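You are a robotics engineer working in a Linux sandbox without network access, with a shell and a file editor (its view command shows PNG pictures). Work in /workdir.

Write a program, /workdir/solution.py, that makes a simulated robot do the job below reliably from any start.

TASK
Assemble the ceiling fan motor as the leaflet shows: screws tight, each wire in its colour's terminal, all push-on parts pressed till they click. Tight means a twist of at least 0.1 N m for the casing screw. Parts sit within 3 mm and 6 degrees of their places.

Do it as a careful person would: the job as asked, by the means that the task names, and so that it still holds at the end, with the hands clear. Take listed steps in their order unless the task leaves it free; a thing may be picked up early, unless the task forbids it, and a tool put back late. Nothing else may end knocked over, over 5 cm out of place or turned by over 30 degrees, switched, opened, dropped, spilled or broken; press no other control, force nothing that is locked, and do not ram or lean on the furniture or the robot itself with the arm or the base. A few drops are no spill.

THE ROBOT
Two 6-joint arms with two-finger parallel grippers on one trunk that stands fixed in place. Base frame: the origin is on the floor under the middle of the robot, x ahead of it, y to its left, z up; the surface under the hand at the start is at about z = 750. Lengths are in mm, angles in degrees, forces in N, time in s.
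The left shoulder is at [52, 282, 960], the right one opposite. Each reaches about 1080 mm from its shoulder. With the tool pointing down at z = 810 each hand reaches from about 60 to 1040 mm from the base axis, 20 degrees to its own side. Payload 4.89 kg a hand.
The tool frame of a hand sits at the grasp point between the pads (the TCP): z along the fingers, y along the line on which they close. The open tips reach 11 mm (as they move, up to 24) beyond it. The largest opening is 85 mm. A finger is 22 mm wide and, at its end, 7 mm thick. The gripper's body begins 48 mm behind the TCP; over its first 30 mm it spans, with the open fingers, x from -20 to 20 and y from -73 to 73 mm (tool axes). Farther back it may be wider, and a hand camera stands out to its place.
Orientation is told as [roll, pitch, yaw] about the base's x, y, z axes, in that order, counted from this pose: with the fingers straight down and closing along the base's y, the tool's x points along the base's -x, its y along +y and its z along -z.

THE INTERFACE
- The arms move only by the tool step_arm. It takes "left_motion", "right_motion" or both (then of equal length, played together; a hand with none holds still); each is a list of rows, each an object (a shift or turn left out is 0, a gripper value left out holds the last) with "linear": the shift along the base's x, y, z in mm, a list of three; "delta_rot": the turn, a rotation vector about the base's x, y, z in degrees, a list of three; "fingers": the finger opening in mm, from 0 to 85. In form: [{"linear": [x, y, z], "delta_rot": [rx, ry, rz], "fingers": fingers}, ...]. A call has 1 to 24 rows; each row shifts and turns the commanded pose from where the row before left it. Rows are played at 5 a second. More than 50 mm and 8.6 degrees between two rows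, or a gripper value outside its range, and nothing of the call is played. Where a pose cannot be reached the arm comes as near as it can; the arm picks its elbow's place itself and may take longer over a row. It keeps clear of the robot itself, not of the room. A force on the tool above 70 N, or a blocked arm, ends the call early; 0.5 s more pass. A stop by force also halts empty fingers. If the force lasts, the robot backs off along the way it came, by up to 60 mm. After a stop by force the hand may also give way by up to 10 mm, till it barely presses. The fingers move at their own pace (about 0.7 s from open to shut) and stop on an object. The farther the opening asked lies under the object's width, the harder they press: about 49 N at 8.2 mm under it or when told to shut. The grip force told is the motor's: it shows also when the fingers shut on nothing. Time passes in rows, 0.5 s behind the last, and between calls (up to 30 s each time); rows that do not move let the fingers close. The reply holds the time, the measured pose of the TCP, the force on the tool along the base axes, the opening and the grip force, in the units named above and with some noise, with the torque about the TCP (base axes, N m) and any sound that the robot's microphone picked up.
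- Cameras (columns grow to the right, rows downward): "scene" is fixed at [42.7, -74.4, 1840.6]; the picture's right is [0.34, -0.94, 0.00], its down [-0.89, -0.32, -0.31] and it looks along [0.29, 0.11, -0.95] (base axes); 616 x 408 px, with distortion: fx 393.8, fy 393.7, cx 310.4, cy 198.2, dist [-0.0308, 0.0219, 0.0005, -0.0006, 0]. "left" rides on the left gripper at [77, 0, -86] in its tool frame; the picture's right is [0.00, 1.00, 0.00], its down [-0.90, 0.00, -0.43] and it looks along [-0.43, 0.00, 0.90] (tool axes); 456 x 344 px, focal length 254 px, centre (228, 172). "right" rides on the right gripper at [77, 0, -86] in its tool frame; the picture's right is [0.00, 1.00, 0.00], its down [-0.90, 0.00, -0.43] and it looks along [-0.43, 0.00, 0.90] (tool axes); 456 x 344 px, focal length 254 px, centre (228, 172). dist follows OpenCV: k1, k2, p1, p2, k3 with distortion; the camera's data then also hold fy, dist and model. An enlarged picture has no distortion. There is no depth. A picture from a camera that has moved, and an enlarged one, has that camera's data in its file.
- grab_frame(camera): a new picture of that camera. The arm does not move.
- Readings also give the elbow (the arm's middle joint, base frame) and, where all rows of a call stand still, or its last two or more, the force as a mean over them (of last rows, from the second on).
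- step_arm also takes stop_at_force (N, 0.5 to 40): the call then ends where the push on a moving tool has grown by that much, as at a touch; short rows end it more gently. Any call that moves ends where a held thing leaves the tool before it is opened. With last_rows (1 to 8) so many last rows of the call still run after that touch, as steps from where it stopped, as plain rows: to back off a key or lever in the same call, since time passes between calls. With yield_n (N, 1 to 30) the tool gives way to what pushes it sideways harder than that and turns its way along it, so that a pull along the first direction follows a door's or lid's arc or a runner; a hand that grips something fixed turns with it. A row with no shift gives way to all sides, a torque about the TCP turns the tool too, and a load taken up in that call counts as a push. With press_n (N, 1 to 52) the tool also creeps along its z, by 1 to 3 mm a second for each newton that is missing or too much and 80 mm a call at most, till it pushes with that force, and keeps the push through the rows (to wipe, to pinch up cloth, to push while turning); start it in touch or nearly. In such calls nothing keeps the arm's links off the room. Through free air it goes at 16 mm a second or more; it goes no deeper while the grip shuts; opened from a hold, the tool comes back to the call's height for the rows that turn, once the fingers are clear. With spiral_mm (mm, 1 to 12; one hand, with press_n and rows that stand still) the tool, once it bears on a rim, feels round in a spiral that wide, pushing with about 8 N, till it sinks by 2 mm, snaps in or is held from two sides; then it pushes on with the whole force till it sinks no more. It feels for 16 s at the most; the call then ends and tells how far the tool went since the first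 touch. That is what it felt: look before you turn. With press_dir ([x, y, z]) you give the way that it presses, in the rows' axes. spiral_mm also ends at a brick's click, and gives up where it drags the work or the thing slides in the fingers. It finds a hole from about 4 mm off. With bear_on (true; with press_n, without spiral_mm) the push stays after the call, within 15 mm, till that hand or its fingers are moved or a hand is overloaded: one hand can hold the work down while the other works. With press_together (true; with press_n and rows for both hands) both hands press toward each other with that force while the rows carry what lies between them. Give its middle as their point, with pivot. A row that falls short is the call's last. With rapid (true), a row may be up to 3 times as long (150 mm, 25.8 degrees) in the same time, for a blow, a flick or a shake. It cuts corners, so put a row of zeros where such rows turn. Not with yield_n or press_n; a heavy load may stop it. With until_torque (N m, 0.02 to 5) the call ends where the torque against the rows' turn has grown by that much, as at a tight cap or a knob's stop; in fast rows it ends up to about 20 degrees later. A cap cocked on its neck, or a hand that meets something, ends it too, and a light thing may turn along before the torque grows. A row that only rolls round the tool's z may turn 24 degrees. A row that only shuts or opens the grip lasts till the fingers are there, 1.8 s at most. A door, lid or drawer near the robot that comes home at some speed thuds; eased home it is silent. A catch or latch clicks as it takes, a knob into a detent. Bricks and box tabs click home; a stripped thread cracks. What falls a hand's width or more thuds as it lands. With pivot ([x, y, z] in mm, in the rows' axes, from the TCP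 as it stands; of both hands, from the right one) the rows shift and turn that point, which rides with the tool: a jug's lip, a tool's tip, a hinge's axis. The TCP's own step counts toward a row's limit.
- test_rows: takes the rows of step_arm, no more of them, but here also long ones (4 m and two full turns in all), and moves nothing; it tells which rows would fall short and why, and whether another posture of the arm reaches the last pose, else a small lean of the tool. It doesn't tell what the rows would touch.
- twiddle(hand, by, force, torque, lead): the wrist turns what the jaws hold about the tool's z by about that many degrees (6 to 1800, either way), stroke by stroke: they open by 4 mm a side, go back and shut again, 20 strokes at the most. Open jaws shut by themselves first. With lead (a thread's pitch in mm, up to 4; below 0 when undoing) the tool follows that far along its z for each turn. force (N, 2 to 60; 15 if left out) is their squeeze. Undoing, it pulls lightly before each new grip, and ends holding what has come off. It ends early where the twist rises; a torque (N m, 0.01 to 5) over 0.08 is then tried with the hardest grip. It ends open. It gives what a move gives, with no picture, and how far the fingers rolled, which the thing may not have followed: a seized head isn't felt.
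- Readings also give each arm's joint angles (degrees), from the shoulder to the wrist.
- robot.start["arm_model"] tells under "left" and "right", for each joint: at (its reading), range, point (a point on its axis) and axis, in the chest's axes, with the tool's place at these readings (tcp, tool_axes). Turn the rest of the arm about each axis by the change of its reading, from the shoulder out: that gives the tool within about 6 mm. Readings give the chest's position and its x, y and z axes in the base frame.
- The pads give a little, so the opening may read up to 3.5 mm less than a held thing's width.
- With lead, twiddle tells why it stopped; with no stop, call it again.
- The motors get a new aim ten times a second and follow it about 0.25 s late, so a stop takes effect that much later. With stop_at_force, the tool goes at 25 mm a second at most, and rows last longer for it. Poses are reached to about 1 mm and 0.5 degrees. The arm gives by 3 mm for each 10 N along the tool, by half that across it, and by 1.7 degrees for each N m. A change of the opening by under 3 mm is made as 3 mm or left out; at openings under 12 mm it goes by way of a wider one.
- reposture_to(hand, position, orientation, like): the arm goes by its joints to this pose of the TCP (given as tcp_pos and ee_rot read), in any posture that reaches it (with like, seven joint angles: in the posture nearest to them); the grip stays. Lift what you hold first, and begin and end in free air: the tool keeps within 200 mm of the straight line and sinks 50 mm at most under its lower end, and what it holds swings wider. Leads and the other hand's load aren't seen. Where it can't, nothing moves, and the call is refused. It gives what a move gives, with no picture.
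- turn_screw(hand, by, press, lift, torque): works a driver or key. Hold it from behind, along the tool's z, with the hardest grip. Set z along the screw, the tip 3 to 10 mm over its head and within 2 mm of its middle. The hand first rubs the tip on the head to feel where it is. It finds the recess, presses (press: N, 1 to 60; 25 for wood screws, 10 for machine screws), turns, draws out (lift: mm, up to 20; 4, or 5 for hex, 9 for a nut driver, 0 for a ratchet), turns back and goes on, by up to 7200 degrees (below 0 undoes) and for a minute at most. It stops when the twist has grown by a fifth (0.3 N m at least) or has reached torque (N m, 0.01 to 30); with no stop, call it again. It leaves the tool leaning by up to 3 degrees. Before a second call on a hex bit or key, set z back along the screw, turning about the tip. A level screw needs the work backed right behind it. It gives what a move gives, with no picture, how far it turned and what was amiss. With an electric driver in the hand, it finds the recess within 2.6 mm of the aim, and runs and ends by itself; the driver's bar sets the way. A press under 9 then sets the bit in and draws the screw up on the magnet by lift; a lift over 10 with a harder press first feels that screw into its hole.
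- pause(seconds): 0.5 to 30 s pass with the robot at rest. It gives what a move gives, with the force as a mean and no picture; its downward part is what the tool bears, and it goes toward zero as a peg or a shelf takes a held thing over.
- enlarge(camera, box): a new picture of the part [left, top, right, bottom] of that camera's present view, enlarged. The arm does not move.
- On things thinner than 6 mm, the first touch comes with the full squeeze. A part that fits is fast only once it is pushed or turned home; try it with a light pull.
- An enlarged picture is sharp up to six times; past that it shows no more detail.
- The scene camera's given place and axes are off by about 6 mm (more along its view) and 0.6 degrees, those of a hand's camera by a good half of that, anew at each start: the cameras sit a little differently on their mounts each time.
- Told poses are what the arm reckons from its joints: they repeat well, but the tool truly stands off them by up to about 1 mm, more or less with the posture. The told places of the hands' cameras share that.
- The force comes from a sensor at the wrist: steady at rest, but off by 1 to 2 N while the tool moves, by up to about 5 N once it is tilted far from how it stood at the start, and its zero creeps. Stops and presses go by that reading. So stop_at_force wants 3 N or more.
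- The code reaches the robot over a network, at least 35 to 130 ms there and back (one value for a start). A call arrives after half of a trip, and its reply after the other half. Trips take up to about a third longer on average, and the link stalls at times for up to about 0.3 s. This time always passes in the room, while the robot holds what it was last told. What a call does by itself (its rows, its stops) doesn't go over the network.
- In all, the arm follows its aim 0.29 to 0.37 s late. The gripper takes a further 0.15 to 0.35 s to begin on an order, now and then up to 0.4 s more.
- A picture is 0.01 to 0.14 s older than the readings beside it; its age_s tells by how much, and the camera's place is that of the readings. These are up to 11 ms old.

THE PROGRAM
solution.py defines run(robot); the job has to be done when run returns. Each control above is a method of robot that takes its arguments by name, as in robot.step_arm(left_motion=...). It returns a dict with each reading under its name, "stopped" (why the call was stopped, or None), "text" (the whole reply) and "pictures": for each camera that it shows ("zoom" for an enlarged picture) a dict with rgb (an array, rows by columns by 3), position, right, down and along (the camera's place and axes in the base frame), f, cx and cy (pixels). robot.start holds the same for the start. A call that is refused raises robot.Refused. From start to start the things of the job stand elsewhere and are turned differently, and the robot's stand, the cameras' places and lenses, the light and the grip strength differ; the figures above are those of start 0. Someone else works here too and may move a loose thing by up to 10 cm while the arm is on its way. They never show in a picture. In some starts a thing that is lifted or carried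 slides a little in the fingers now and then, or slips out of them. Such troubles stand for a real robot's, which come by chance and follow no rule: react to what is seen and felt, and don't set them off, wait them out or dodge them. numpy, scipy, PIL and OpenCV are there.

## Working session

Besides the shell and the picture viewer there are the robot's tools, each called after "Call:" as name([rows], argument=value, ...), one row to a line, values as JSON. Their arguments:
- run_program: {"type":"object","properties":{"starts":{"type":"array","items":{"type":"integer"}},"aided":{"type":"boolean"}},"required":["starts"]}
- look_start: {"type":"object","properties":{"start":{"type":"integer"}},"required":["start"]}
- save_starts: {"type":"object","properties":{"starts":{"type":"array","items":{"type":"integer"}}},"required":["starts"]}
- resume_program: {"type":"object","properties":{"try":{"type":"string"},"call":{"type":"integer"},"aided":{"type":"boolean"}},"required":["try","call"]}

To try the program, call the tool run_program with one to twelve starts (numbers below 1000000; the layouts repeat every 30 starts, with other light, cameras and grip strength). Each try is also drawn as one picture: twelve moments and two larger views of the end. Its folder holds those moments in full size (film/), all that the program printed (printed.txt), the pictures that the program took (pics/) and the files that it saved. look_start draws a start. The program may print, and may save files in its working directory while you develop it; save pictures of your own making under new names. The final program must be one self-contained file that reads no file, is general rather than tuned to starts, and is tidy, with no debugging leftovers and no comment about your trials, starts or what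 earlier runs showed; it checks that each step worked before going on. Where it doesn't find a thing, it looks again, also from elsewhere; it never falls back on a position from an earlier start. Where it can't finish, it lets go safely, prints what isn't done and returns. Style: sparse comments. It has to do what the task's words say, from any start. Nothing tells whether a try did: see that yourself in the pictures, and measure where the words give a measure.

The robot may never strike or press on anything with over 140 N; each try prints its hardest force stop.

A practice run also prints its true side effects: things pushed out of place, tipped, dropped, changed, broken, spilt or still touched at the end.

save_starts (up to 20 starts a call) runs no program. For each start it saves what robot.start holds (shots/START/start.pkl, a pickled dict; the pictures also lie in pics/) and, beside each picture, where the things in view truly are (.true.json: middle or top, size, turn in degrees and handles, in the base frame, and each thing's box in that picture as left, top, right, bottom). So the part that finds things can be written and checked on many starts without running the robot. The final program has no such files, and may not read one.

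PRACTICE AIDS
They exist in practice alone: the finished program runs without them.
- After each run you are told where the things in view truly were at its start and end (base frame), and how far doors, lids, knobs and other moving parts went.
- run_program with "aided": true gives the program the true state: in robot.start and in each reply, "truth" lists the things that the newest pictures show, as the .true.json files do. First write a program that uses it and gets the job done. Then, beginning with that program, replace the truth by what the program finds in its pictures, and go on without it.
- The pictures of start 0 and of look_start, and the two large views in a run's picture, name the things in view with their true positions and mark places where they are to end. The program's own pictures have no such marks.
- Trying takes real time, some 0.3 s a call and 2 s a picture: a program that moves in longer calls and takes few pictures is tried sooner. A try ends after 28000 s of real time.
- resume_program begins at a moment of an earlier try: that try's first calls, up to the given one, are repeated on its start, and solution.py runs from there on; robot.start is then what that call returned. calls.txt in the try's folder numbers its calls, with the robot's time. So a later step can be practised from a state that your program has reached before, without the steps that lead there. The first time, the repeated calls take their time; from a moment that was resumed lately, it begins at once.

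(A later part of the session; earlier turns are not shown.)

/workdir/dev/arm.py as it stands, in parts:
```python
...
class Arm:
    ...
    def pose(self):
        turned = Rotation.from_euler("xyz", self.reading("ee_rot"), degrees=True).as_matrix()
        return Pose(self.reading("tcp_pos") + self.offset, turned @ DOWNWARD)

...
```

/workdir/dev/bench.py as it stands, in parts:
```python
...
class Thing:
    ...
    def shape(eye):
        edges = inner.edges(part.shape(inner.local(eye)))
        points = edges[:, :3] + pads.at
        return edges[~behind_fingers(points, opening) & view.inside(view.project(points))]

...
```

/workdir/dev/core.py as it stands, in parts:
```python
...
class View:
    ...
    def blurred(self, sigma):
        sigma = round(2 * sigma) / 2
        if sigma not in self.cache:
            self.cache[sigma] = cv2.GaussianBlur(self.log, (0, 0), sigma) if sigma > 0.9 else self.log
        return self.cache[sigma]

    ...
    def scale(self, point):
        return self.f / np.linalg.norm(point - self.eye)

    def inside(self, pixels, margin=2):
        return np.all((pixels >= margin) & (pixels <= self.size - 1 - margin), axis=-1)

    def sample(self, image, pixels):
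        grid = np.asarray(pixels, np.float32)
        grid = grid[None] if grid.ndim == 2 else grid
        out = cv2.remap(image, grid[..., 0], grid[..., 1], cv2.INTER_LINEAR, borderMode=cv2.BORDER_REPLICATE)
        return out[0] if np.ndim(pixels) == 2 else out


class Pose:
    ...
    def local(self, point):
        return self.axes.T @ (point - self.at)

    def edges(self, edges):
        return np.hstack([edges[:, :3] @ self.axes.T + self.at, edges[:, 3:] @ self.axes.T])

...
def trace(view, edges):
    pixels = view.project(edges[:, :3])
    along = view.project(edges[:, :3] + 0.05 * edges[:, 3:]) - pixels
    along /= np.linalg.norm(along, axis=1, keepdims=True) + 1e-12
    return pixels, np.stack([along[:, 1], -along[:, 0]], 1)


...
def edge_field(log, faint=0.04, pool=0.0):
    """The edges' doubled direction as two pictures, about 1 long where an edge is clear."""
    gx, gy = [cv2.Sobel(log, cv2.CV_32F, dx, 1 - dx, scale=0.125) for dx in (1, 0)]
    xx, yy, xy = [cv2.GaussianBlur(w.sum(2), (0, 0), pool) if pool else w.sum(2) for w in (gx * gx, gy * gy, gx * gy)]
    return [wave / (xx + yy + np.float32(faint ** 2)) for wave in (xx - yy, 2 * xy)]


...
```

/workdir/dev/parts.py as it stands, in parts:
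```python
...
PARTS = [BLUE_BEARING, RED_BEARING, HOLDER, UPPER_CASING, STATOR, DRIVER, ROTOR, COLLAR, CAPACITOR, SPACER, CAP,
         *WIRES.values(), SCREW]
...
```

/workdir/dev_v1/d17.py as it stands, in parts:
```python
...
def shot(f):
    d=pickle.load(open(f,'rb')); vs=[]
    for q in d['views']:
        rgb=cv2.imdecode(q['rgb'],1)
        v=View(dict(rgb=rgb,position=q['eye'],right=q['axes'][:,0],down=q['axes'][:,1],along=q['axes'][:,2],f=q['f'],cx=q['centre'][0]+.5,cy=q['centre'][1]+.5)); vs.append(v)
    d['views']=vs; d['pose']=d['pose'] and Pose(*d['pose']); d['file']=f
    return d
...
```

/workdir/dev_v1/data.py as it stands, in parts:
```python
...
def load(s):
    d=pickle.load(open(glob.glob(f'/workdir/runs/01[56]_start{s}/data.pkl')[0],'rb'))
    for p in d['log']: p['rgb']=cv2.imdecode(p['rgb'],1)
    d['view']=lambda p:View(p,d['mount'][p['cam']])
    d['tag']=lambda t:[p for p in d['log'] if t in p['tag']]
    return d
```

```bash
cd /workdir; cat dev/dbg.py dev/x6.py dev/build.py dev/sub.py dev/ll.sh dev/t13.py dev/t14.py dev/d17.py
```

```text
import pickle, time, base64, zlib
LOG = open('log.txt', 'w', buffering=1)
SPY = None
def fmt(x):
    if isinstance(x, Pose): return f"<{x.at[0]:.1f},{x.at[1]:.1f},{x.at[2]:.1f} t{x.tilt:.1f} b{bearing(x.axis):.0f} y{x.yaw:.1f}>"
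    if isinstance(x, np.ndarray): return '[' + ','.join(f'{v:.1f}' for v in x.ravel()) + ']'
    if isinstance(x, (float, np.floating)): return f'{x:.2f}'
    if isinstance(x, (list, tuple)): return '(' + ' '.join(fmt(v) for v in x) + ')'
    return str(x)
def note(*a, views=(), part=None, pose=None, trace=False):
    if trace: import traceback; LOG.write(traceback.format_exc())
    LOG.write(f'#{SPY.n} t{SPY.t:.0f} ' + ' '.join(fmt(x) for x in a) + '\n')
    pose = pose or next((x for x in a[::-1] if isinstance(x, Pose)), None)
    ims = []
    for v in views:
        im = np.clip(v.rgb, 0, 255).astype(np.uint8).copy()
        if part is not None and pose is not None:
            for u, w in v.project(pose.edges(part.shape(pose.local(v.eye)))[:, :3]):
                x, y = int(round(u)), int(round(w))
                if 0 <= x < im.shape[1] - 1 and 0 <= y < im.shape[0] - 1: im[y:y + 2, x:x + 2] = (0, 255, 0)
        cv2.putText(im, f'{SPY.n} {a[0]}', (3, 14), 0, 0.5, (255, 255, 0), 1)
        ims.append(im)
    for i, im in enumerate(ims): cv2.imwrite(f'v{SPY.n:04d}_{i}.jpg', im[..., ::-1])
    if views:
        pickle.dump(dict(what=a[0], part=part and part.name, pose=pose and (pose.at, pose.axes), truth=SPY.truth, views=[dict(rgb=cv2.imencode('.png', v.rgb.astype(np.uint8))[1], eye=v.eye, axes=v.axes, f=v.f, centre=v.centre) for v in views]), open(f'd{SPY.n:04d}.pkl', 'wb'))
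        key = part and {'red bearing': 'red-sealed', 'blue bearing': 'blue-sealed', 'upper casing': 'upper', 'screw': 'casing screw', 'rubber cap': 'shaft cap', 'shaft': 'stator', 'screw hole': 'lower', 'screw head': 'casing screw', 'bit': 'driver', 'casing rim': 'lower', 'bearing seat': 'lower'}.get(part.name, part.name)
        for t in SPY.truth:
            if key and key in t['name']: LOG.write(f"   truth {t['name']} {t['centre']} z{t['foot_top_z']} tilt {t['tilt']} yaw {t['yaw']}\n".replace(', ', ',').replace('.0', ''))
class Spy:
    def __init__(s, robot, n=0):
        global SPY
        SPY = s; s.robot = robot; s.start = robot.start; s.Refused = robot.Refused; s.truth = []; s.n = n; s.t = 0
    def __getattr__(s, name):
        def f(**k):
            r = getattr(s.robot, name)(**k); s.n += 1; s.t = r.get('t', s.t)
            if r.get('pictures'): s.truth = r.get('truth', [])
            if name == 'test_rows':
                if 'short' in r['text']: LOG.write(f"  {s.n} test {list(k)[0][0]} {r['text'][:150]}\n")
            elif name not in ('enlarge', 'grab_frame'):
                h = k.get('hand') or ('left' if 'left_motion' in k else 'right')
                rows = k.get(h + '_motion', [])
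                extra = [l[:150] for l in r['text'].split('\n') if not l.startswith(('head pan', 'left_', 'right_', 'left joints', 'right joints', 'chest', 't:'))]
                opts = " ".join(f"{a}={b}" for a, b in k.items() if "motion" not in a and a not in ("hand", "pivot"))
                fin = ''.join(f" f={q['fingers']:.0f}" for q in rows if 'fingers' in q)
                LOG.write(f"  {s.n} {h[0].upper()}{len(rows) or name} {opts}{fin} p{r[h+'_tcp_pos']} r{r[h+'_ee_rot']} F{r[h+'_force']}{'T' + str(r[h+'_ft_torque']) if name == 'turn_screw' else ''} op{r[h+'_opening']} g{r[h+'_gripper_force']:.0f} ".replace(', ', ',') + ' '.join('TOUCH' if 'changed by as much' in e else e for e in extra) + '\n')
            return r
        return f
class _P(pickle.Pickler):
    def persistent_id(s, o):
        if isinstance(o, Part): return 'P' + o.name
        if isinstance(o, Link): return 'L'
    def reducer_override(s, o):
        return NotImplemented
def plain(o):
    if isinstance(o, Part): return ('Part', o.name)
    if isinstance(o, Link): return ('Link',)
    if isinstance(o, np.ndarray): return ('arr', o.tolist())
    if isinstance(o, (np.floating, np.integer, np.bool_)): return o.item()
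    if isinstance(o, dict): return ('dict', [(plain(k), plain(v)) for k, v in o.items()])
    if isinstance(o, (list, tuple)): return ('list', [plain(v) for v in o])
    if hasattr(o, '__dict__'):
        if id(o) in SEEN: return ('ref', SEEN[id(o)])
        SEEN[id(o)] = len(SEEN)
        return ('obj', type(o).__name__, SEEN[id(o)], plain(vars(o)))
    return o
def unplain(o, link):
    if not isinstance(o, tuple): return o
    if o[0] == 'Part': return next(p for p in PARTS + [SHAFT_TOP, LOWER_CASING, SCREW_HOLE] if p.name == o[1])
    if o[0] == 'Link': return link
    if o[0] == 'arr': return np.array(o[1], float)
    if o[0] == 'dict': return {unplain(k, link): unplain(v, link) for k, v in o[1]}
    if o[0] == 'list': return [unplain(v, link) for v in o[1]]
    if o[0] == 'ref': return SEEN[o[1]]
    x = SEEN[o[2]] = object.__new__(globals()[o[1]]); x.__dict__.update(unplain(o[3], link)); return x
SEEN = {}
def checkpoint(job, tag):
    SEEN.clear(); open(f'state{SPY.n:04d}.txt', 'w').write(repr((SPY.n, plain(job), SPY.t, tag)))
def restore(robot, state):
    SEEN.clear(); return unplain(state[1], Link(Spy(robot, state[0])))
def HOOK(*a): pass


def run(robot):
    import traceback
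    key = next((k for k in STATES if robot.start['t'] > 1 and abs(STATES[k][2] - robot.start['t']) < 1.5), None)
    j, first = (restore(robot, STATES[key]), STATES[key][3]) if key else (Fitter(Spy(robot)), 0)
    if not hasattr(j, 'turned'): j.turned = dict.fromkeys(SCREW_YAWS, 0.0)
    try:
        for i, (name, step, *arguments) in list(enumerate(j.steps()))[first:]:
            if i in SKIP.get(which(robot) if not key else key, ()): continue
            note('STEP', i, name); step(*arguments); checkpoint(j, i + 1)
        note('DONE')
    except Exception as e:
        note('FAILED', repr(e), trace=not isinstance(e, Stuck)); print('FAILED', i, name, repr(e))
        for arm in j.arms: note('view', views=[arm.picture()])
    j.withdraw()
SKIP = {}
import sys,glob
# build.py test.py [RUN_START:CALL ...]  -> solution.py
src=''.join(open(f'/workdir/dev/{f}.py').read() for f in ('core','parts','arm','setup','bench','work','job','dbg'))
src+='\nSTATES={}\n'
for a in sys.argv[2:]:
    run,call=a.split(':'); r,s=run.split('_')
    src+=f"STATES[{a!r}]={open(f'/workdir/runs/{int(r):03d}_start{s}/state{int(call):04d}.txt').read()}\n"
import pickle
src+='STARTS='+repr({s:pickle.load(open(f'/workdir/shots/{s}/start.pkl','rb'))['left_tcp_pos'] for s in range(10)})+'''
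def which(robot): return min(STARTS,key=lambda s:np.linalg.norm(np.subtract(STARTS[s],robot.start['left_tcp_pos'])))
'''
src+=open('/workdir/dev/'+sys.argv[1]).read()
compile(src,'solution.py','exec')
open('/workdir/solution.py','w').write(src)
def sub(f, *pairs):
    s=open(f'/workdir/dev/{f}.py').read()
    for a,b in zip(pairs[::2],pairs[1::2]):
        assert s.count(a)==1,(f,a,s.count(a))
        s=s.replace(a,b)
    open(f'/workdir/dev/{f}.py','w').write(s)
#!/bin/bash
# ll.sh RUN_START first last [width]: log slice
d=$(printf "/workdir/runs/%03d_start%s" ${1%_*} ${1#*_})
awk -v a=$2 -v b=$3 '{n=$1; sub("#","",n); if (n ~ /^[0-9]+$/) cur=n+0; if (cur>=a && cur<=b) print}' $d/log.txt | grep -v CHECKPOINT | cut -c1-${4:-170}
exec(open('/workdir/dev/d17.py').read())
import json,os,re
KEY={'red bearing': 'red-sealed', 'blue bearing': 'blue-sealed', 'upper casing': 'upper', 'screw': 'casing screw', 'rubber cap': 'shaft cap'}
def listing(pat):
    out=[]
    for lg in sorted(glob.glob(f'/workdir/runs/{pat}/log.txt')):
        L=open(lg).read().split('\n')
        for i,l in enumerate(L):
            m=re.match(r'#(\d+) t\d+ inspect (.*) (left|right) <.*> ([\d.-]+)',l)
            if not m: continue
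            f=os.path.dirname(lg)+f'/d{int(m[1]):04d}.pkl'
            if not os.path.exists(f): continue
            d=pickle.load(open(f,'rb')); at=d['pose'][0]; part=m[2]
            if d['truth']:
                ok=any(KEY.get(part,part) in t['name'] and flat(at[:2]-np.array(t['centre'][:2]))<(5 if part in('screw','spacer','stop collar','capacitor') else 20) for t in d['truth'])
            else:
                ok=float(m[4])>0.56 and not (part=='spacer' and re.search('start1[378]',f))
            out.append((part,ok,f,float(m[4])))
    return out
if __name__=='__main__':
    R=listing('02[4-9]_start*')+listing('03[0-2]_start*')
    pickle.dump(R,open('/tmp/L.pkl','wb'))
    import collections
    print(collections.Counter((r[0],r[1]) for r in R))
    S=[r for r in R if r[0]=='spacer']
    T=[r for r in S if r[1]]; F=sorted([r for r in S if not r[1]],key=lambda r:-r[3])
    T=sorted(T,key=lambda r:r[3])
    ims=[]
    for r in T[:12]+T[12::3][:8]+F[:20]:
        d=shot(r[2]); im=np.clip(d['views'][0].rgb,0,255).astype(np.uint8).copy(); cv2.putText(im,f"{r[1]} {r[3]} {r[2][14:].replace('_start','_').replace('/d0',':')[:-4]}",(3,30),0,1,(255,255,0),2); ims.append(im)
    sheet(ims,8,0.45)
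exec(open('/workdir/dev/d17.py').read())
R=pickle.load(open('/tmp/L.pkl','rb'))
def sides(part,pose,v):
    e=pose.edges(part.shape(pose.local(v.eye))); px,n=trace(v,e); ang=2*np.arctan2(n[:,1],n[:,0])
    c,s=[v.sample(w,px) for w in edge_field(v.blurred(0.5*(0.3+part.extent/110)*v.scale(pose.at)))]
    a=c*np.cos(ang)+s*np.sin(ang)
    out=[]
    for d in np.radians(np.arange(0,360,45)):
        w=np.maximum(np.cos(ang-d),0)
        if w.mean()>0.1: out.append((a*w).sum()/w.sum())
    return a.mean(),min(out)
rows=[]
for part,ok,f,sc in R:
    if part!='spacer' or (not ok and sc<0.4): continue
    d=shot(f); p=d['pose']; o=[]
    for v in d['views']:
        bg=v.log[...,2]-v.log[...,1]; px=v.project(p.edges(SPACER.flesh)[:,:3])
        o.append((np.median(v.sample(bg,px)),np.percentile(bg,25),np.median(v.sample(v.log[...,0]-v.log[...,1],px)),*sides(SPACER,p,v)))
    rows.append((ok,f[14:],p.tilt,*np.mean(o,0)))
for ok in (True,False):
    A=np.array([r[3:] for r in rows if r[0]==ok]); A=np.c_[A,A[:,0]-A[:,1]]
    print(ok,len(A),'bg,p25,rg,mean,worst,rel');print(np.percentile(A,[0,5,50,95,100],axis=0).round(2))
# survey views of a run: loads pics + state
import pickle,glob,cv2,sys,json
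exec(open('/workdir/dev/util.py').read())
for f in ('core','parts','arm','setup','bench'): exec(open(f'/workdir/dev/{f}.py').read())
def runpics(run,s):
    d=f'/workdir/runs/{run:03d}_start{s}'; out=[]
    for f in sorted(glob.glob(d+'/pics/*.png'),key=lambda f:int(f.split('/')[-1].split('_')[0])):
        if f.split('/')[-1].startswith('000'): continue
        p=json.load(open(f[:-4]+'.json')); p['file']=f; out.append(p)
    return out
exec(open('/workdir/dev/dbg.py').read().replace("open('log.txt', 'w', buffering=1)","None"))
class Fitter: pass
def state(run,s,i=0):
    f=sorted(glob.glob(f'/workdir/runs/{run:03d}_start{s}/state*.txt'))[i]
    SEEN.clear(); return unplain(eval(open(f).read())[1],None)
def survey(run,s):
    j=state(run,s); P=runpics(run,s); views=[]
    for i,p in enumerate(P[:40]):
        if round(p['f'])==254 and i>0 and round(P[i+1]['f'])>400 and len(views)<12:
            arm=j.left if 'left' in p['file'] else j.right
            for q in P[i:i+3]:
                q['rgb']=np.array(Image.open(q['file']).convert('RGB')); views.append(View(q,arm.mount,arm.offset))
    return j,views
def shot(f):
    d=pickle.load(open(f,'rb')); vs=[]
    for q in d['views']:
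        rgb=cv2.imdecode(q['rgb'],1)
        v=View(dict(rgb=rgb,position=q['eye'],right=q['axes'][:,0],down=q['axes'][:,1],along=q['axes'][:,2],f=q['f'],cx=q['centre'][0]+.5,cy=q['centre'][1]+.5)); vs.append(v)
    d['views']=vs; d['pose']=d['pose'] and Pose(*d['pose']); d['file']=f
    return d
def shots(pattern,what,part):
    import re,os
    for lg in sorted(glob.glob(f'/workdir/runs/{pattern}/log.txt')):
        for l in open(lg):
            m=re.match(rf'#(\d+) t\d+ ({what}) ({part})',l)
            f=m and os.path.dirname(lg)+f'/d{int(m[1]):04d}.pkl'
            if m and os.path.exists(f): yield shot(f)
def draw(view,shape,pose,im=None):
    im=np.clip(view.rgb,0,255).astype(np.uint8).copy() if im is None else im
    for u,w in view.project(pose.edges(shape(pose.local(view.eye)))[:,:3]):
        x,y=int(round(u)),int(round(w))
        if 0<=x<im.shape[1]-1 and 0<=y<im.shape[0]-1: im[y:y+2,x:x+2]=(0,255,0)
    return im
def sheet(ims,cols=4,sc=1.0):
    w,h=int(457*sc),int(345*sc); M=Image.new('RGB',(w*cols,h*((len(ims)+cols-1)//cols)))
    for k,i in enumerate(ims): M.paste(Image.fromarray(i).resize((w,h),Image.LANCZOS),((k%cols)*w,(k//cols)*h))
    M.save('/workdir/m.png')
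```

```bash
cd /workdir; cat > dev/t15.py <<'E'
exec(open('/workdir/dev/d17.py').read())
R=pickle.load(open('/tmp/L.pkl','rb'))
P={p.name:p for p in PARTS}
def sides(part,pose,v):
    e=pose.edges(part.shape(pose.local(v.eye))); px,n=trace(v,e); ang=2*np.arctan2(n[:,1],n[:,0])
    c,s=[v.sample(w,px) for w in edge_field(v.blurred(0.5*(0.3+part.extent/110)*v.scale(pose.at)))]
    a=(c*np.cos(ang)+s*np.sin(ang))*v.inside(px)
    out=[]
    for d in np.radians(np.arange(0,360,45)):
        w=np.maximum(np.cos(ang-d),0)
        if w.mean()>0.1: out.append((a*w).sum()/w.sum())
    return a.mean(),min(out)
import collections
rows=collections.defaultdict(list)
for part,ok,f,sc in R:
    if (not ok and sc<0.3): continue
    d=shot(f); p=d['pose']
    rows[part,ok].append((sc,*np.mean([sides(P[part],p,v) for v in d['views']],0),f))
pickle.dump(dict(rows),open('/tmp/S.pkl','wb'))
for k in sorted(rows):
    A=np.array([r[:3] for r in rows[k]])
    print(k,len(A),'score',np.percentile(A[:,0],[0,10,50,100]).round(2),'mean',np.percentile(A[:,1],[0,10,50,100]).round(2),'worst',np.percentile(A[:,2],[0,10,50,100]).round(2))
E
ls /tmp/L.pkl; time python3 dev/t15.py
```

```text
/tmp/L.pkl
('black wire', False) 1 score [0.47 0.47 0.47 0.47] mean [0.41 0.41 0.41 0.41] worst [-0.38 -0.38 -0.38 -0.38]
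('black wire', True) 25 score [0.35 0.44 0.62 0.83] mean [0.69 0.7  0.73 0.83] worst [0.42 0.51 0.58 0.67]
('blue bearing', True) 32 score [0.92 0.94 0.98 0.99] mean [0.94 0.95 0.96 0.97] worst [0.92 0.94 0.95 0.97]
('blue wire', True) 23 score [0.67 0.69 0.73 0.81] mean [0.7  0.71 0.74 0.81] worst [0.5  0.56 0.59 0.66]
('capacitor', True) 31 score [0.75 0.8  0.83 0.9 ] mean [0.74 0.79 0.85 0.9 ] worst [0.55 0.64 0.74 0.83]
('red bearing', True) 37 score [0.73 0.94 0.98 0.99] mean [0.87 0.95 0.96 0.97] worst [0.8  0.93 0.95 0.97]
('red wire', False) 1 score [0.51 0.51 0.51 0.51] mean [0.34 0.34 0.34 0.34] worst [0.24 0.24 0.24 0.24]
('red wire', True) 23 score [0.33 0.59 0.66 0.84] mean [0.63 0.67 0.74 0.83] worst [0.34 0.46 0.55 0.66]
('rotor', False) 9 score [0.47 0.48 0.5  0.56] mean [0.52 0.55 0.61 0.65] worst [0.35 0.37 0.49 0.59]
('rotor', True) 41 score [0.57 0.6  0.92 0.95] mean [0.66 0.7  0.91 0.95] worst [0.53 0.61 0.89 0.94]
('rubber cap', False) 4 score [0.32 0.33 0.36 0.4 ] mean [0.25 0.26 0.28 0.35] worst [-0.2  -0.19 -0.1   0.17]
('rubber cap', True) 23 score [0.74 0.91 0.91 0.94] mean [0.8  0.85 0.86 0.9 ] worst [0.75 0.81 0.83 0.89]
('screw', False) 3 score [0.32 0.32 0.33 0.52] mean [0.19 0.2  0.25 0.33] worst [-0.08 -0.05  0.08  0.23]
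('screw', True) 120 score [0.58 0.66 0.72 0.84] mean [0.26 0.32 0.39 0.7 ] worst [0.05 0.14 0.25 0.57]
('screwdriver', False) 26 score [0.67 0.68 0.72 0.73] mean [0.66 0.69 0.7  0.72] worst [0.34 0.4  0.44 0.51]
('screwdriver', True) 11 score [0.6  0.62 0.71 0.76] mean [0.58 0.61 0.7  0.71] worst [0.17 0.35 0.47 0.5 ]
('spacer', False) 49 score [0.31 0.35 0.46 0.69] mean [0.16 0.19 0.31 0.62] worst [-0.34 -0.26  0.12  0.4 ]
('spacer', True) 35 score [0.55 0.71 0.85 0.91] mean [0.66 0.78 0.87 0.95] worst [0.55 0.68 0.81 0.91]
('stator', False) 1 score [0.56 0.56 0.56 0.56] mean [0.73 0.73 0.73 0.73] worst [0.7 0.7 0.7 0.7]
('stator', True) 39 score [0.45 0.46 0.67 0.79] mean [0.43 0.72 0.75 0.77] worst [0.31 0.67 0.72 0.75]
('stop collar', True) 26 score [0.89 0.9  0.93 0.95] mean [0.8  0.82 0.83 0.84] worst [0.77 0.78 0.8  0.81]
('terminal holder', True) 24 score [0.77 0.8  0.81 0.85] mean [0.78 0.79 0.81 0.83] worst [0.69 0.71 0.74 0.77]
('upper casing', True) 33 score [0.82 0.83 0.85 0.87] mean [0.82 0.84 0.85 0.87] worst [0.78 0.8  0.81 0.84]
real	0m19.653s
user	0m17.021s
sys	0m2.142s
```

```bash
cd /workdir; python3 - <<'E'
import pickle,numpy as np
rows=pickle.load(open('/tmp/S.pkl','rb'))
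for k in [('spacer',False),('spacer',True),('black wire',True),('red wire',True),('screwdriver',True),('screwdriver',False),('stator',True),('rotor',True),('rotor',False),('screw',False)]:
    r=sorted(rows[k],key=lambda r:r[0]*(1 if k[1] or k[0]=='screwdriver' else -1))[:7]
    print(k); 
    for x in r: print('   ',np.round(x[:3],2),x[3][14:])
E
```

```text
('spacer', False)
    [0.69 0.62 0.07] 032_start13/d0196.pkl
    [0.66 0.6  0.09] 032_start13/d0216.pkl
    [ 0.65  0.6  -0.32] 032_start18/d0375.pkl
    [0.64 0.57 0.05] 032_start13/d0242.pkl
    [0.64 0.56 0.11] 032_start13/d0261.pkl
    [0.64 0.58 0.01] 032_start13/d0281.pkl
    [ 0.64  0.6  -0.29] 032_start18/d0342.pkl
('spacer', True)
    [0.55 0.85 0.75] 024_start8/d0228.pkl
    [0.58 0.92 0.86] 025_start32/d0137.pkl
    [0.63 0.91 0.83] 025_start30/d0147.pkl
    [0.68 0.66 0.55] 032_start14/d0165.pkl
    [0.75 0.93 0.89] 024_start2/d0174.pkl
    [0.79 0.85 0.77] 025_start38/d0126.pkl
    [0.81 0.75 0.66] 026_start6/d0198.pkl
('black wire', True)
    [0.35 0.73 0.56] 025_start36/d0144.pkl
    [0.4  0.7  0.42] 025_start36/d0153.pkl
    [0.42 0.72 0.54] 025_start32/d0162.pkl
    [0.47 0.69 0.54] 025_start39/d0217.pkl
    [0.51 0.72 0.54] 025_start32/d0171.pkl
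    [0.54 0.7  0.5 ] 024_start4/d0433.pkl
    [0.54 0.75 0.58] 025_start34/d0138.pkl
('red wire', True)
    [0.33 0.63 0.34] 025_start39/d0196.pkl
    [0.46 0.72 0.52] 025_start36/d0132.pkl
    [0.59 0.72 0.55] 025_start39/d0205.pkl
    [0.61 0.68 0.46] 025_start32/d0150.pkl
    [0.61 0.75 0.57] 025_start34/d0126.pkl
    [0.61 0.74 0.55] 025_start38/d0140.pkl
    [0.64 0.65 0.41] 025_start37/d0164.pkl
('screwdriver', True)
    [0.6  0.58 0.17] 032_start12/d0624.pkl
    [0.62 0.61 0.35] 032_start12/d0635.pkl
    [0.67 0.68 0.38] 032_start12/d0655.pkl
    [0.68 0.7  0.42] 031_start30/d0613.pkl
    [0.69 0.71 0.46] 030_start30/d0739.pkl
    [0.71 0.7  0.48] 032_start12/d0410.pkl
    [0.72 0.71 0.5 ] 032_start10/d0727.pkl
('screwdriver', False)
    [0.67 0.71 0.43] 026_start1/d0642.pkl
    [0.67 0.68 0.37] 026_start3/d0437.pkl
    [0.68 0.66 0.34] 024_start3/d0554.pkl
    [0.68 0.7  0.46] 026_start1/d0502.pkl
    [0.68 0.7  0.46] 026_start3/d0552.pkl
    [0.68 0.71 0.46] 026_start38/d0452.pkl
    [0.68 0.71 0.43] 026_start5/d0477.pkl
('stator', True)
    [0.45 0.45 0.34] 024_start8/d0142.pkl
    [0.45 0.76 0.75] 024_start8/d0169.pkl
    [0.45 0.43 0.32] 024_start8/d0178.pkl
    [0.46 0.43 0.31] 024_start8/d0151.pkl
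    [0.46 0.76 0.74] 024_start8/d0196.pkl
    [0.53 0.72 0.69] 025_start35/d0085.pkl
    [0.53 0.75 0.73] 025_start39/d0085.pkl
('rotor', True)
    [0.57 0.66 0.55] 032_start15/d0361.pkl
    [0.57 0.69 0.53] 032_start15/d0441.pkl
    [0.59 0.7  0.62] 032_start15/d0292.pkl
    [0.59 0.71 0.61] 032_start15/d0377.pkl
    [0.6  0.69 0.61] 032_start15/d0275.pkl
    [0.6  0.69 0.6 ] 032_start15/d0467.pkl
    [0.87 0.9  0.89] 032_start11/d0100.pkl
('rotor', False)
    [0.56 0.63 0.49] 032_start15/d0122.pkl
    [0.54 0.62 0.46] 032_start15/d0113.pkl
    [0.51 0.65 0.59] 032_start15/d0231.pkl
    [0.51 0.56 0.37] 032_start15/d0395.pkl
    [0.5  0.62 0.54] 032_start15/d0309.pkl
    [0.5  0.6  0.52] 032_start15/d0318.pkl
    [0.49 0.57 0.42] 032_start15/d0202.pkl
('screw', False)
    [0.52 0.33 0.23] 025_start31/d0203.pkl
    [ 0.33  0.19 -0.08] 028_start6/d0427.pkl
    [0.32 0.25 0.08] 025_start39/d0237.pkl
```

```bash
cd /workdir; ls shots/0 shots/0/pics; python3 - <<'E'
import json,glob,numpy as np,collections
rows=collections.defaultdict(list)
for s in range(20):
    T={}
    for f in glob.glob(f'shots/{s}/pics/*scene*.true.json'):
        d=json.load(open(f)); L=d if isinstance(d,list) else d.get('things',d)
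        for t in L: T.setdefault(t['name'],[]).append(t)
    if s==0: print({k:len(v) for k,v in T.items()}); print(list(T.values())[0][0])
    low=[v[0] for k,v in T.items() if 'lower' in k]
    if not low: continue
    c=np.array(low[0]['centre'][:2]); 
    for k,v in T.items():
        for t in v: rows[k].append((s,*(np.array(t['centre'][:2])-c).round(),t['foot_top_z'][0],t.get('tilt')))
for k,v in rows.items():
    A=np.array([r[1:] for r in v],float)
    print(k,len(v),'x',A[:,0].min(),A[:,0].max(),'y',A[:,1].min(),A[:,1].max(),'z',sorted(set(A[:,2].round())),'tilt',sorted(set(A[:,3].round())))
E
```

```text
shots/0:
pics
start.pkl

shots/0/pics:
000_left.json
000_left.png
000_left.true.json
000_right.json
000_right.png
000_right.true.json
000_scene.json
000_scene.png
000_scene.true.json
{'fan rotor': 1, 'wound stator': 1, 'brass spacer': 1, 'upper fan casing': 1, 'stop collar': 1, 'red-sealed bearing': 1, 'blue-sealed bearing': 1, 'casing screw': 1, 'nylon terminal holder': 1, 'running capacitor': 1, 'red wire tail': 1, 'black wire tail': 1, 'rubber shaft cap': 1, 'fan leaflet': 1, 'lower fan casing': 1, 'fan job board': 1}
{'name': 'fan rotor', 'centre': [524.0, -105.0, 773.0], 'size': [148.0, 148.0, 21.0], 'yaw': -90.0, 'tilt': 0, 'foot_top_z': [762.0, 783.0], 'box': [351, 144, 402, 193]}
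fan rotor 4 x 60.0 67.0 y -215.0 -190.0 z [np.float64(762.0)] tilt [np.float64(0.0)]
wound stator 4 x -177.0 -110.0 y -227.0 -198.0 z [np.float64(750.0), np.float64(751.0), np.float64(768.0)] tilt [np.float64(0.0), np.float64(11.0), np.float64(12.0)]
brass spacer 4 x -218.0 -194.0 y 209.0 325.0 z [np.float64(750.0), np.float64(762.0)] tilt [np.float64(0.0)]
upper fan casing 4 x 25.0 48.0 y 241.0 349.0 z [np.float64(762.0)] tilt [np.float64(0.0)]
stop collar 4 x -150.0 -150.0 y 150.0 150.0 z [np.float64(770.0)] tilt [np.float64(0.0)]
red-sealed bearing 4 x -150.0 -150.0 y 345.0 345.0 z [np.float64(770.0)] tilt [np.float64(0.0)]
blue-sealed bearing 4 x -150.0 -150.0 y 275.0 275.0 z [np.float64(770.0)] tilt [np.float64(0.0)]
casing screw 3 x -166.0 25.0 y 144.0 188.0 z [np.float64(758.0), np.float64(759.0)] tilt [np.float64(79.0)]
nylon terminal holder 4 x -210.0 -161.0 y -68.0 -32.0 z [np.float64(750.0), np.float64(762.0)] tilt [np.float64(0.0), np.float64(25.0)]
running capacitor 4 x -193.0 -128.0 y -388.0 -343.0 z [np.float64(759.0), np.float64(762.0)] tilt [np.float64(90.0)]
red wire tail 4 x 10.0 10.0 y -330.0 -330.0 z [np.float64(765.0)] tilt [np.float64(0.0)]
black wire tail 4 x -35.0 -35.0 y -330.0 -330.0 z [np.float64(765.0)] tilt [np.float64(0.0)]
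rubber shaft cap 4 x 103.0 163.0 y -389.0 -317.0 z [np.float64(762.0)] tilt [np.float64(0.0)]
fan leaflet 2 x 321.0 324.0 y 13.0 31.0 z [np.float64(750.0)] tilt [np.float64(0.0)]
lower fan casing 4 x 0.0 0.0 y 0.0 0.0 z [np.float64(762.0)] tilt [np.float64(0.0)]
fan job board 3 x -20.0 -20.0 y 0.0 0.0 z [np.float64(750.0)] tilt [np.float64(0.0)]
blue wire tail 3 x -80.0 -80.0 y -330.0 -330.0 z [np.float64(765.0)] tilt [np.float64(0.0)]
red screwdriver 1 x -35.0 -35.0 y -405.0 -405.0 z [np.float64(762.0)] tilt [np.float64(0.0)]
```

```bash
cd /workdir; ls runs/032_start13 | grep -v -E '^(d[0-9]|v[0-9]|state)'; python3 - <<'E'
import json,glob,numpy as np,collections
rows=collections.defaultdict(list)
for s in range(20):
    T={}
    for f in glob.glob(f'shots/{s}/pics/*.true.json'):
        d=json.load(open(f)); L=d if isinstance(d,list) else d.get('things',d)
        for t in L: T[(t['name'],tuple(t['centre']))]=t
    ref={'lower fan casing':(0,0),'stop collar':(-150,150),'red-sealed bearing':(-150,345),'blue-sealed bearing':(-150,275),'red wire tail':(10,-330),'black wire tail':(-35,-330),'fan job board':(-20,0)}
    c=[np.array(t['centre'][:2])-ref[t['name']] for t in T.values() if t['name'] in ref]
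    if not c: print('none',s); continue
    c=np.median(c,0)
    for t in T.values(): rows[t['name']].append((s,*(np.array(t['centre'][:2])-c).round(),t['foot_top_z'][0],t.get('tilt')))
for k,v in rows.items():
    A=np.array([r[1:] for r in v],float)
    print(k,len(v),'x',A[:,0].min(),A[:,0].max(),'y',A[:,1].min(),A[:,1].max(),'z,tilt',sorted(collections.Counter((int(a),int(b)) for a,b in A[:,2:]).items()))
E
```

```text
calls.txt
film
film.png
log.txt
pics
printed.txt
solution.py
fan rotor 20 x 38.0 176.0 y -342.0 -190.0 z,tilt [((748, 8), 1), ((762, 0), 19)]
wound stator 20 x -179.0 -110.0 y -238.0 -198.0 z,tilt [((748, 12), 1), ((750, 11), 1), ((751, 10), 1), ((751, 12), 1), ((768, 0), 16)]
brass spacer 20 x -228.0 -91.0 y 13.0 457.0 z,tilt [((747, 90), 3), ((750, 0), 2), ((750, 36), 1), ((762, 0), 14)]
upper fan casing 20 x 25.0 80.0 y 241.0 381.0 z,tilt [((762, 0), 20)]
stop collar 20 x -150.0 -150.0 y 150.0 150.0 z,tilt [((770, 0), 20)]
red-sealed bearing 20 x -150.0 -150.0 y 345.0 345.0 z,tilt [((770, 0), 20)]
blue-sealed bearing 20 x -150.0 -150.0 y 275.0 275.0 z,tilt [((770, 0), 20)]
casing screw 44 x -231.0 25.0 y -236.0 340.0 z,tilt [((745, 79), 3), ((746, 74), 1), ((746, 79), 9), ((747, 78), 1), ((748, 31), 1), ((755, 71), 1), ((758, 79), 15), ((759, 79), 13)]
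nylon terminal holder 20 x -210.0 -138.0 y -68.0 11.0 z,tilt [((750, 25), 1), ((762, 0), 19)]
running capacitor 20 x -202.0 -75.0 y -399.0 -311.0 z,tilt [((756, 90), 1), ((757, 90), 1), ((759, 90), 2), ((760, 91), 1), ((761, 90), 1), ((762, 90), 14)]
red wire tail 20 x 10.0 10.0 y -330.0 -330.0 z,tilt [((765, 0), 20)]
black wire tail 19 x -35.0 -35.0 y -330.0 -330.0 z,tilt [((765, 0), 19)]
rubber shaft cap 20 x 102.0 163.0 y -416.0 -65.0 z,tilt [((762, 0), 20)]
fan leaflet 7 x 303.0 324.0 y -49.0 31.0 z,tilt [((750, 0), 7)]
lower fan casing 4 x 0.0 0.0 y 0.0 0.0 z,tilt [((762, 0), 4)]
fan job board 3 x -20.0 -20.0 y 0.0 0.0 z,tilt [((750, 0), 3)]
blue wire tail 19 x -80.0 -80.0 y -330.0 -330.0 z,tilt [((765, 0), 19)]
red screwdriver 4 x -35.0 -35.0 y -405.0 -405.0 z,tilt [((762, 0), 4)]
```

```bash
cd /workdir; python3 - <<'E'
import json,glob,numpy as np,collections
for s in range(20):
    T={}
    for f in glob.glob(f'shots/{s}/pics/*.true.json'):
        d=json.load(open(f)); L=d if isinstance(d,list) else d.get('things',d)
        for t in L: T[(t['name'],tuple(t['centre']))]=t
    ref={'lower fan casing':(0,0),'stop collar':(-150,150),'red-sealed bearing':(-150,345),'blue-sealed bearing':(-150,275),'red wire tail':(10,-330),'black wire tail':(-35,-330),'fan job board':(-20,0)}
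    c=np.median([np.array(t['centre'][:2])-ref[t['name']] for t in T.values() if t['name'] in ref],0)
    o=[]
    for t in T.values():
        p=(np.array(t['centre'][:2])-c).round().astype(int)
        if t['name'] in ('fan rotor','brass spacer','nylon terminal holder','running capacitor','rubber shaft cap','wound stator','casing screw') and (t['foot_top_z'][0]<757.5 or p[0]>150 or p[0]<-190):
            o.append(f"{t['name'].split()[-1]}({p[0]},{p[1]}) t{t['tilt']} z{t['foot_top_z'][0]:.0f}")
    print(s,c.round(),'; '.join(o))
E
grep -h "inspect terminal holder" runs/0{24,25,26,32}_start*/log.txt | cut -c1-110 | awk '{print $6,$7,$8,$9,$10,$11,$12}' | sort -k3 | tail -5
```

```text
0 [464. 110.] spacer(-200,308) t0 z762
1 [414.  10.] spacer(-194,124) t0 z762; screw(-214,-236) t79 z745; capacitor(-202,-339) t91 z760
2 [464.  10.] spacer(-204,145) t0 z762; screw(-198,238) t79 z759; capacitor(-200,-311) t90 z762; cap(154,-384) t0 z762
3 [564. -40.] screw(-227,189) t79 z746; screw(-225,132) t79 z746; cap(160,-351) t0 z762
4 [514.  60.] 
5 [564.  60.] stator(-170,-227) t11 z750; spacer(-194,311) t0 z762; capacitor(-193,-388) t90 z759
6 [414. -40.] spacer(-202,13) t0 z762; screw(-213,208) t79 z745; capacitor(-194,-322) t90 z762
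7 [464.  60.] stator(-175,-238) t10 z751; screw(-213,282) t79 z746
8 [464.  10.] spacer(-200,359) t0 z762; screw(-231,-90) t74 z746; screw(-228,-236) t78 z747
9 [564.  10.] spacer(-178,457) t90 z747; screw(-209,108) t31 z748; screw(-215,-117) t79 z746
10 [414. -40.] screw(-204,195) t79 z759; screw(-198,160) t79 z759
11 [564. -40.] spacer(-196,421) t0 z762; screw(-196,11) t79 z759; screw(-212,236) t79 z746; screw(-219,-203) t79 z746; cap(161,-324) t0 z762
12 [464. -40.] stator(-179,-208) t12 z748; screw(-204,307) t71 z755; capacitor(-188,-319) t90 z756
13 [514. 110.] spacer(-218,27) t36 z750; screw(-220,270) t79 z746
14 [414. -40.] spacer(-228,270) t90 z747
15 [464. 110.] rotor(176,-342) t8 z748; screw(-191,181) t79 z758; capacitor(-196,-323) t90 z762
16 [564.  10.] spacer(-217,129) t0 z750; screw(-215,-13) t79 z746; screw(-216,-219) t79 z745; screw(-222,-126) t79 z746
17 [414.  10.] spacer(-226,371) t90 z747; capacitor(-173,-339) t90 z757
18 [414.  10.] stator(-177,-198) t12 z751; spacer(-218,325) t0 z750; cap(163,-317) t0 z762
19 [514.  10.] spacer(-198,209) t0 z762; holder(-210,-49) t25 z750; cap(152,-344) t0 z762
right <404.2,-14.4,780.9 t0.4 b13 y12.0> 0.82 
right <271.5,-1.2,780.9 t0.4 b28 y-142.9> 0.80 
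right <271.7,-0.9,778.5 t0.5 b-12 y-142.8> 0.80 
right <259.6,-25.0,779.7 t0.5 b53 y61.3> 0.77 
left <403.5,-34.4,780.2 t0.6 b-70 y43.1> 0.81 
```

```bash
cd /workdir; grep -E "slow|TROUBLE|turn_screw|^#.* (bit|head) |STEP.*tight" runs/032_start10/log.txt | cut -c1-230 | head -75
```

```text
#427 t670 STEP 10 tightening a screw
#462 t742 bit [1.8,-0.7,179.1] [2.3,-3.1,179.6] 0.56
#466 t749 head [500.8,-40.3,806.6] <500.9,-41.4,809.5 t0.0 b171 y0.0> 0.70
  468 Lturn_screw by=1930.0 press=10 lift=4 torque=0.22 p[500.2,-41.3,984.9] r[0.4,-1.1,-165.1] F[-0.4,0.1,-1.2]T[0.0,-0.07,0.0] op29.3 g43 turned: 964.0
  469 Lturn_screw by=966.0 press=10 lift=4 torque=0.22 p[499.0,-41.4,983.1] r[0.3,-0.8,-145.2] F[-0.3,0.1,-0.8]T[0.0,-0.05,0.02] op29.3 g42 turned: 907.0
  470 Lturn_screw by=59.0 press=10 lift=4 torque=0.22 p[500.7,-41.5,978.9] r[0.1,-1.1,-16.2] F[-0.2,0.2,-0.5]T[-0.02,-0.15,0.01] op29.3 g43 turned: 57.0
#472 t888 slow 1951.60 0.02 [500.1,-44.6,798.1] False
#473 t893 slow 1975.40 0.02 [499.2,-44.2,798.0] False
#474 t898 slow 1999.50 0.01 [498.5,-43.4,797.9] False
#475 t904 slow 2023.40 0.02 [498.0,-42.8,797.8] False
#476 t909 slow 2047.10 0.03 [497.9,-42.1,797.7] False
#477 t914 slow 2071.00 0.03 [498.4,-41.0,797.8] False
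#478 t919 slow 2095.10 0.04 [498.9,-40.5,797.7] False
#484 t934 slow 2118.70 0.01 [500.0,-41.0,800.7] False
#485 t939 slow 2143.00 0.02 [499.7,-41.9,800.7] False
#486 t944 slow 2166.80 0.01 [499.7,-41.3,800.6] False
#487 t949 slow 2191.00 0.02 [500.4,-41.4,800.6] False
#488 t954 slow 2214.60 0.00 [500.7,-41.1,800.5] False
#489 t960 slow 2238.80 0.02 [501.3,-40.7,800.4] False
#490 t965 slow 2262.30 0.02 [501.1,-40.4,800.2] False
#491 t970 slow 2286.40 0.03 [499.4,-37.6,796.3] False
#492 t975 slow 2310.00 0.00 [499.6,-36.8,796.3] False
#493 t980 slow 2333.80 0.02 [500.6,-36.0,796.5] False
#494 t985 slow 2357.80 0.03 [501.9,-34.7,796.4] False
#500 t1000 slow 2381.40 0.02 [502.9,-35.4,800.0] False
#501 t1005 slow 2405.70 0.01 [503.8,-36.7,800.1] False
#502 t1010 slow 2429.70 0.02 [502.0,-34.3,796.0] False
#503 t1016 slow 2453.60 0.03 [501.7,-35.7,796.1] False
#504 t1021 slow 2477.80 0.02 [500.6,-36.3,796.3] False
#505 t1026 slow 2501.70 0.03 [500.4,-35.8,796.2] False
#506 t1031 slow 2525.50 0.02 [501.8,-36.1,796.2] False
#507 t1036 slow 2549.50 0.02 [500.8,-35.3,796.4] False
#508 t1041 slow 2573.30 0.02 [500.8,-34.6,796.4] False
#509 t1046 slow 2597.40 0.01 [501.7,-34.8,796.1] False
#510 t1052 slow 2621.30 0.01 [502.4,-34.2,796.2] False
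#511 t1057 slow 2645.20 0.02 [502.6,-34.6,796.2] False
#514 t1064 TROUBLE Miss('a screw does not tighten')
#524 t1085 bit [2.3,-3.1,179.6] [6.4,-1.0,179.0] 0.55
#528 t1092 head [500.9,-41.4,809.5] <501.8,-44.0,796.5 t0.1 b-108 y0.0> 0.69
  531 Lturn_screw by=5.0 press=10 lift=4 torque=0.22 p[504.6,-43.3,978.4] r[-0.5,-1.2,-33.5] F[-0.6,-0.1,-1.2]T[-0.02,-0.1,0.02] op29.6 g43 turned: 4.0
#533 t1115 slow 2663.50 0.02 [501.7,-44.4,797.9] True
#546 t1135 STEP 11 tightening a screw
#556 t1156 bit [6.4,-1.0,179.0] [7.2,-0.4,178.9] 0.54
#560 t1163 head [370.3,35.1,806.6] <373.6,34.7,806.7 t0.1 b83 y0.0> 0.67
  563 Lturn_screw by=1930.0 press=10 lift=4 torque=0.22 p[371.5,36.9,985.4] r[0.4,-2.4,-165.9] F[-1.0,0.5,-0.1]T[-0.07,-0.15,0.01] op29.6 g42 turned: 924.0
  564 Lturn_screw by=1006.0 press=10 lift=4 torque=0.22 p[373.0,34.7,983.0] r[0.1,-2.5,-146.4] F[-0.1,0.4,-1.5]T[-0.07,-0.01,0.01] op29.6 g43 turned: 907.0
  565 Lturn_screw by=99.0 press=10 lift=4 torque=0.22 p[373.5,36.9,979.4] r[-0.5,-2.6,-57.4] F[-0.3,-0.1,-0.9]T[-0.03,-0.03,0.03] op29.6 g43 turned: 96.0
#567 t1305 slow 1950.20 0.02 [372.8,34.4,798.3] False
#568 t1310 slow 1974.40 0.04 [373.1,34.4,798.0] False
#569 t1315 slow 1998.10 0.05 [372.7,34.7,798.1] False
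#570 t1320 slow 2022.50 0.03 [372.6,34.9,798.0] False
#571 t1325 slow 2046.70 0.04 [372.8,35.0,798.0] False
#575 t1334 TROUBLE Refused('row 1 steps farther than a row can; nothing moved')
#627 t1443 bit [0.9,-0.5,179.0] [1.3,-2.1,179.2] 0.58
#631 t1451 head [373.6,34.7,806.7] <373.8,35.1,801.7 t0.0 b11 y0.0> 0.63
  636 Lturn_screw by=5.0 press=10 lift=4 torque=0.22 p[372.5,37.2,978.2] r[1.0,-0.5,-152.8] F[0.0,0.2,-0.9]T[-0.18,-0.09,0.01] op29.3 g43 turned: 4.0
#638 t1496 slow 2074.40 0.11 [373.0,35.9,797.9] False
#645 t1511 slow 2085.20 0.02 [374.6,35.3,797.6] True
#656 t1529 STEP 12 tightening a screw
#666 t1550 bit [1.3,-2.1,179.2] [1.5,-0.8,179.4] 0.53
#670 t1558 head [369.9,-115.3,806.6] <368.8,-115.7,808.2 t0.1 b83 y0.0> 0.63
  672 Lturn_screw by=1930.0 press=10 lift=4 torque=0.22 p[367.7,-115.2,985.5] r[-0.1,-0.5,-176.7] F[-0.5,0.4,-1.5]T[-0.07,-0.06,0.01] op29.3 g43 turned: 844.0
  673 Lturn_screw by=1086.0 press=10 lift=4 torque=0.22 p[367.9,-114.6,983.2] r[0.1,-0.5,-156.7] F[-0.5,0.2,-1.7]T[-0.05,-0.06,0.01] op29.3 g43 turned: 907.0
  674 Lturn_screw by=179.0 press=10 lift=4 torque=0.22 p[368.3,-115.5,979.0] r[-0.1,-0.6,-147.9] F[-0.7,-0.3,-1.1]T[0.03,-0.08,0.01] op29.3 g43 turned: 176.0
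#676 t1696 slow 1950.60 0.03 [368.0,-114.7,798.1] False
#677 t1701 slow 1974.60 0.03 [368.1,-114.5,797.9] False
#683 t1716 slow 1998.50 0.03 [369.9,-115.5,797.7] False
#684 t1721 slow 2022.40 0.03 [370.0,-115.8,797.7] False
#685 t1726 slow 2046.60 0.01 [369.5,-116.1,797.6] False
#686 t1732 slow 2070.80 0.04 [369.3,-116.3,797.6] False
#687 t1737 slow 2094.40 0.03 [369.4,-116.3,797.5] False
#688 t1742 slow 2118.80 0.02 [368.8,-116.2,797.3] False
#689 t1747 slow 2142.50 0.01 [368.6,-116.1,797.4] False
#690 t1752 slow 2166.30 0.03 [368.7,-116.1,797.4] False
#691 t1757 slow 2190.70 0.02 [368.7,-115.7,797.4] False
```

```bash
cd /workdir; grep -h "spot terminal holder" runs/032_start1*/log.txt | cut -c1-120; grep -h "spot rotor" runs/032_start15/log.txt | head -2| cut -c1-120;  grep -h "spot spacer" runs/032_start13/log.txt | cut -c1-120 | head -3; cat dev/x8.py dev/x7.py; grep -E "inspect (rotor)" runs/032_start15/log.txt | cut -c1-110 | head -8
```

```text
#54 t63 spot terminal holder (([-160.0,-76.0] 0.67) ([-146.0,-134.0] 0.39))
#54 t63 spot terminal holder (([-158.0,-74.0] 0.68) ([-146.0,-133.0] 0.37))
#54 t65 spot terminal holder (([-158.0,-76.0] 0.69) ([-148.0,-135.0] 0.38))
#54 t67 spot terminal holder (([-159.0,-75.0] 0.67) ([-145.0,-134.0] 0.37))
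#54 t60 spot terminal holder (([-158.0,-75.0] 0.70) ([-146.0,-134.0] 0.38))
#54 t63 spot terminal holder (([-136.0,-67.0] 0.67) ([-133.0,-128.0] 0.36))
#54 t64 spot terminal holder (([-159.0,-75.0] 0.69) ([-145.0,-134.0] 0.39))
#54 t62 spot terminal holder (([-174.0,-46.0] 0.69) ([-224.0,-13.0] 0.32))
#54 t66 spot terminal holder (([-192.0,-33.0] 0.68))
#54 t59 spot terminal holder (([-213.0,-56.0] 0.44) ([-216.0,-117.0] 0.28))
#54 t63 spot rotor (([171.0,-339.0] 0.67) ([223.0,-136.0] 0.24))
#117 t167 spot rotor (([175.0,-343.0] 0.88) ([226.0,-12.0] 0.21))
#54 t67 spot spacer (([131.0,-338.0] 0.86) ([-212.0,24.0] 0.52))
#165 t258 spot spacer (([131.0,-339.0] 0.79) ([93.0,-421.0] 0.43))
#231 t353 spot spacer (([131.0,-338.0] 0.83) ([94.0,-421.0] 0.43))

def run(robot):
    j = Fitter(robot)
    def table(arm, title, sign):
        print('==', title)
        for yaw, lean in ((0, 0), (0, -15), (0, -30), (0, -45), (30, -30), (-30, -30), (45, 0), (-45, 0), (90, 0), (-90, 0), (60, -30), (-60, -30), (90, -30), (-90, 30)):
            line = ''
            for x in (185, 200, 230, 264):
                for y in (230, 280, 335, 381, 430, 480, 540):
                    axes = tool(sign * yaw, lean)
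                    hand = Pose(vec(x, sign * y, 756) - 22 * axes[:, 2], axes)
                    out = Pose([400, sign * y * 0.8, 900], axes)
                    poses = [arm.pose, between(arm.pose, out, 0.5), out, hand.shifted(-40 * hand.axis), hand]
                    t = robot.test_rows(**{f"{arm.side}_motion": rows_through(poses, 35)})["text"]
                    m = re.search(r'fall short: row ([\d, ]+)', t)
                    bad = set(map(int, re.findall(r'\d+', m.group(1)))) if m else set()
                    line += '.' if not bad else '#' if 4 in bad else 'o' if 3 in bad else '?'
                line += ' '
            print(f'{yaw:4d} {lean:4d}', line)
    for arm in j.arms: arm.move(Pose([430, 360 * arm.sign, 1440], tool()))
    table(j.left, 'left own', 1)
    j.left.move(Pose([270, 130, 1480], tool()))
    table(j.right, 'right cross, left tucked', 1)


def run(robot):
    j = Fitter(Spy(robot))
    j.persist(j.settle_in)
    for part in PARTS + [SCREW, SCREW]:
        try:
            note('STEP', part.name)
            j.find(part)
        except Exception as e:
            note('FAILED', part.name, repr(e), trace=not isinstance(e, (Stuck, Trouble)))
    note('DONE')
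#113 t165 inspect rotor right <640.4,-233.2,776.4 t1.9 b24 y-0.0> 0.54
#122 t172 inspect rotor right <640.4,-234.1,771.1 t3.5 b119 y0.0> 0.56
#162 t242 inspect rotor right <686.0,74.9,803.1 t1.5 b-176 y-0.0> 0.12
#168 t248 inspect rotor right <731.2,-20.2,764.8 t2.9 b40 y-0.0> 0.14
#174 t261 inspect rotor left <689.8,271.5,789.4 t1.9 b-149 y0.0> 0.15
#196 t280 inspect rotor right <694.0,-58.5,772.0 t2.4 b-15 y-0.0> 0.14
#202 t291 inspect rotor left <485.9,386.8,797.8 t1.7 b-140 y0.0> 0.49
#208 t299 inspect rotor left <691.5,279.5,781.6 t2.1 b-166 y0.0> 0.15
```

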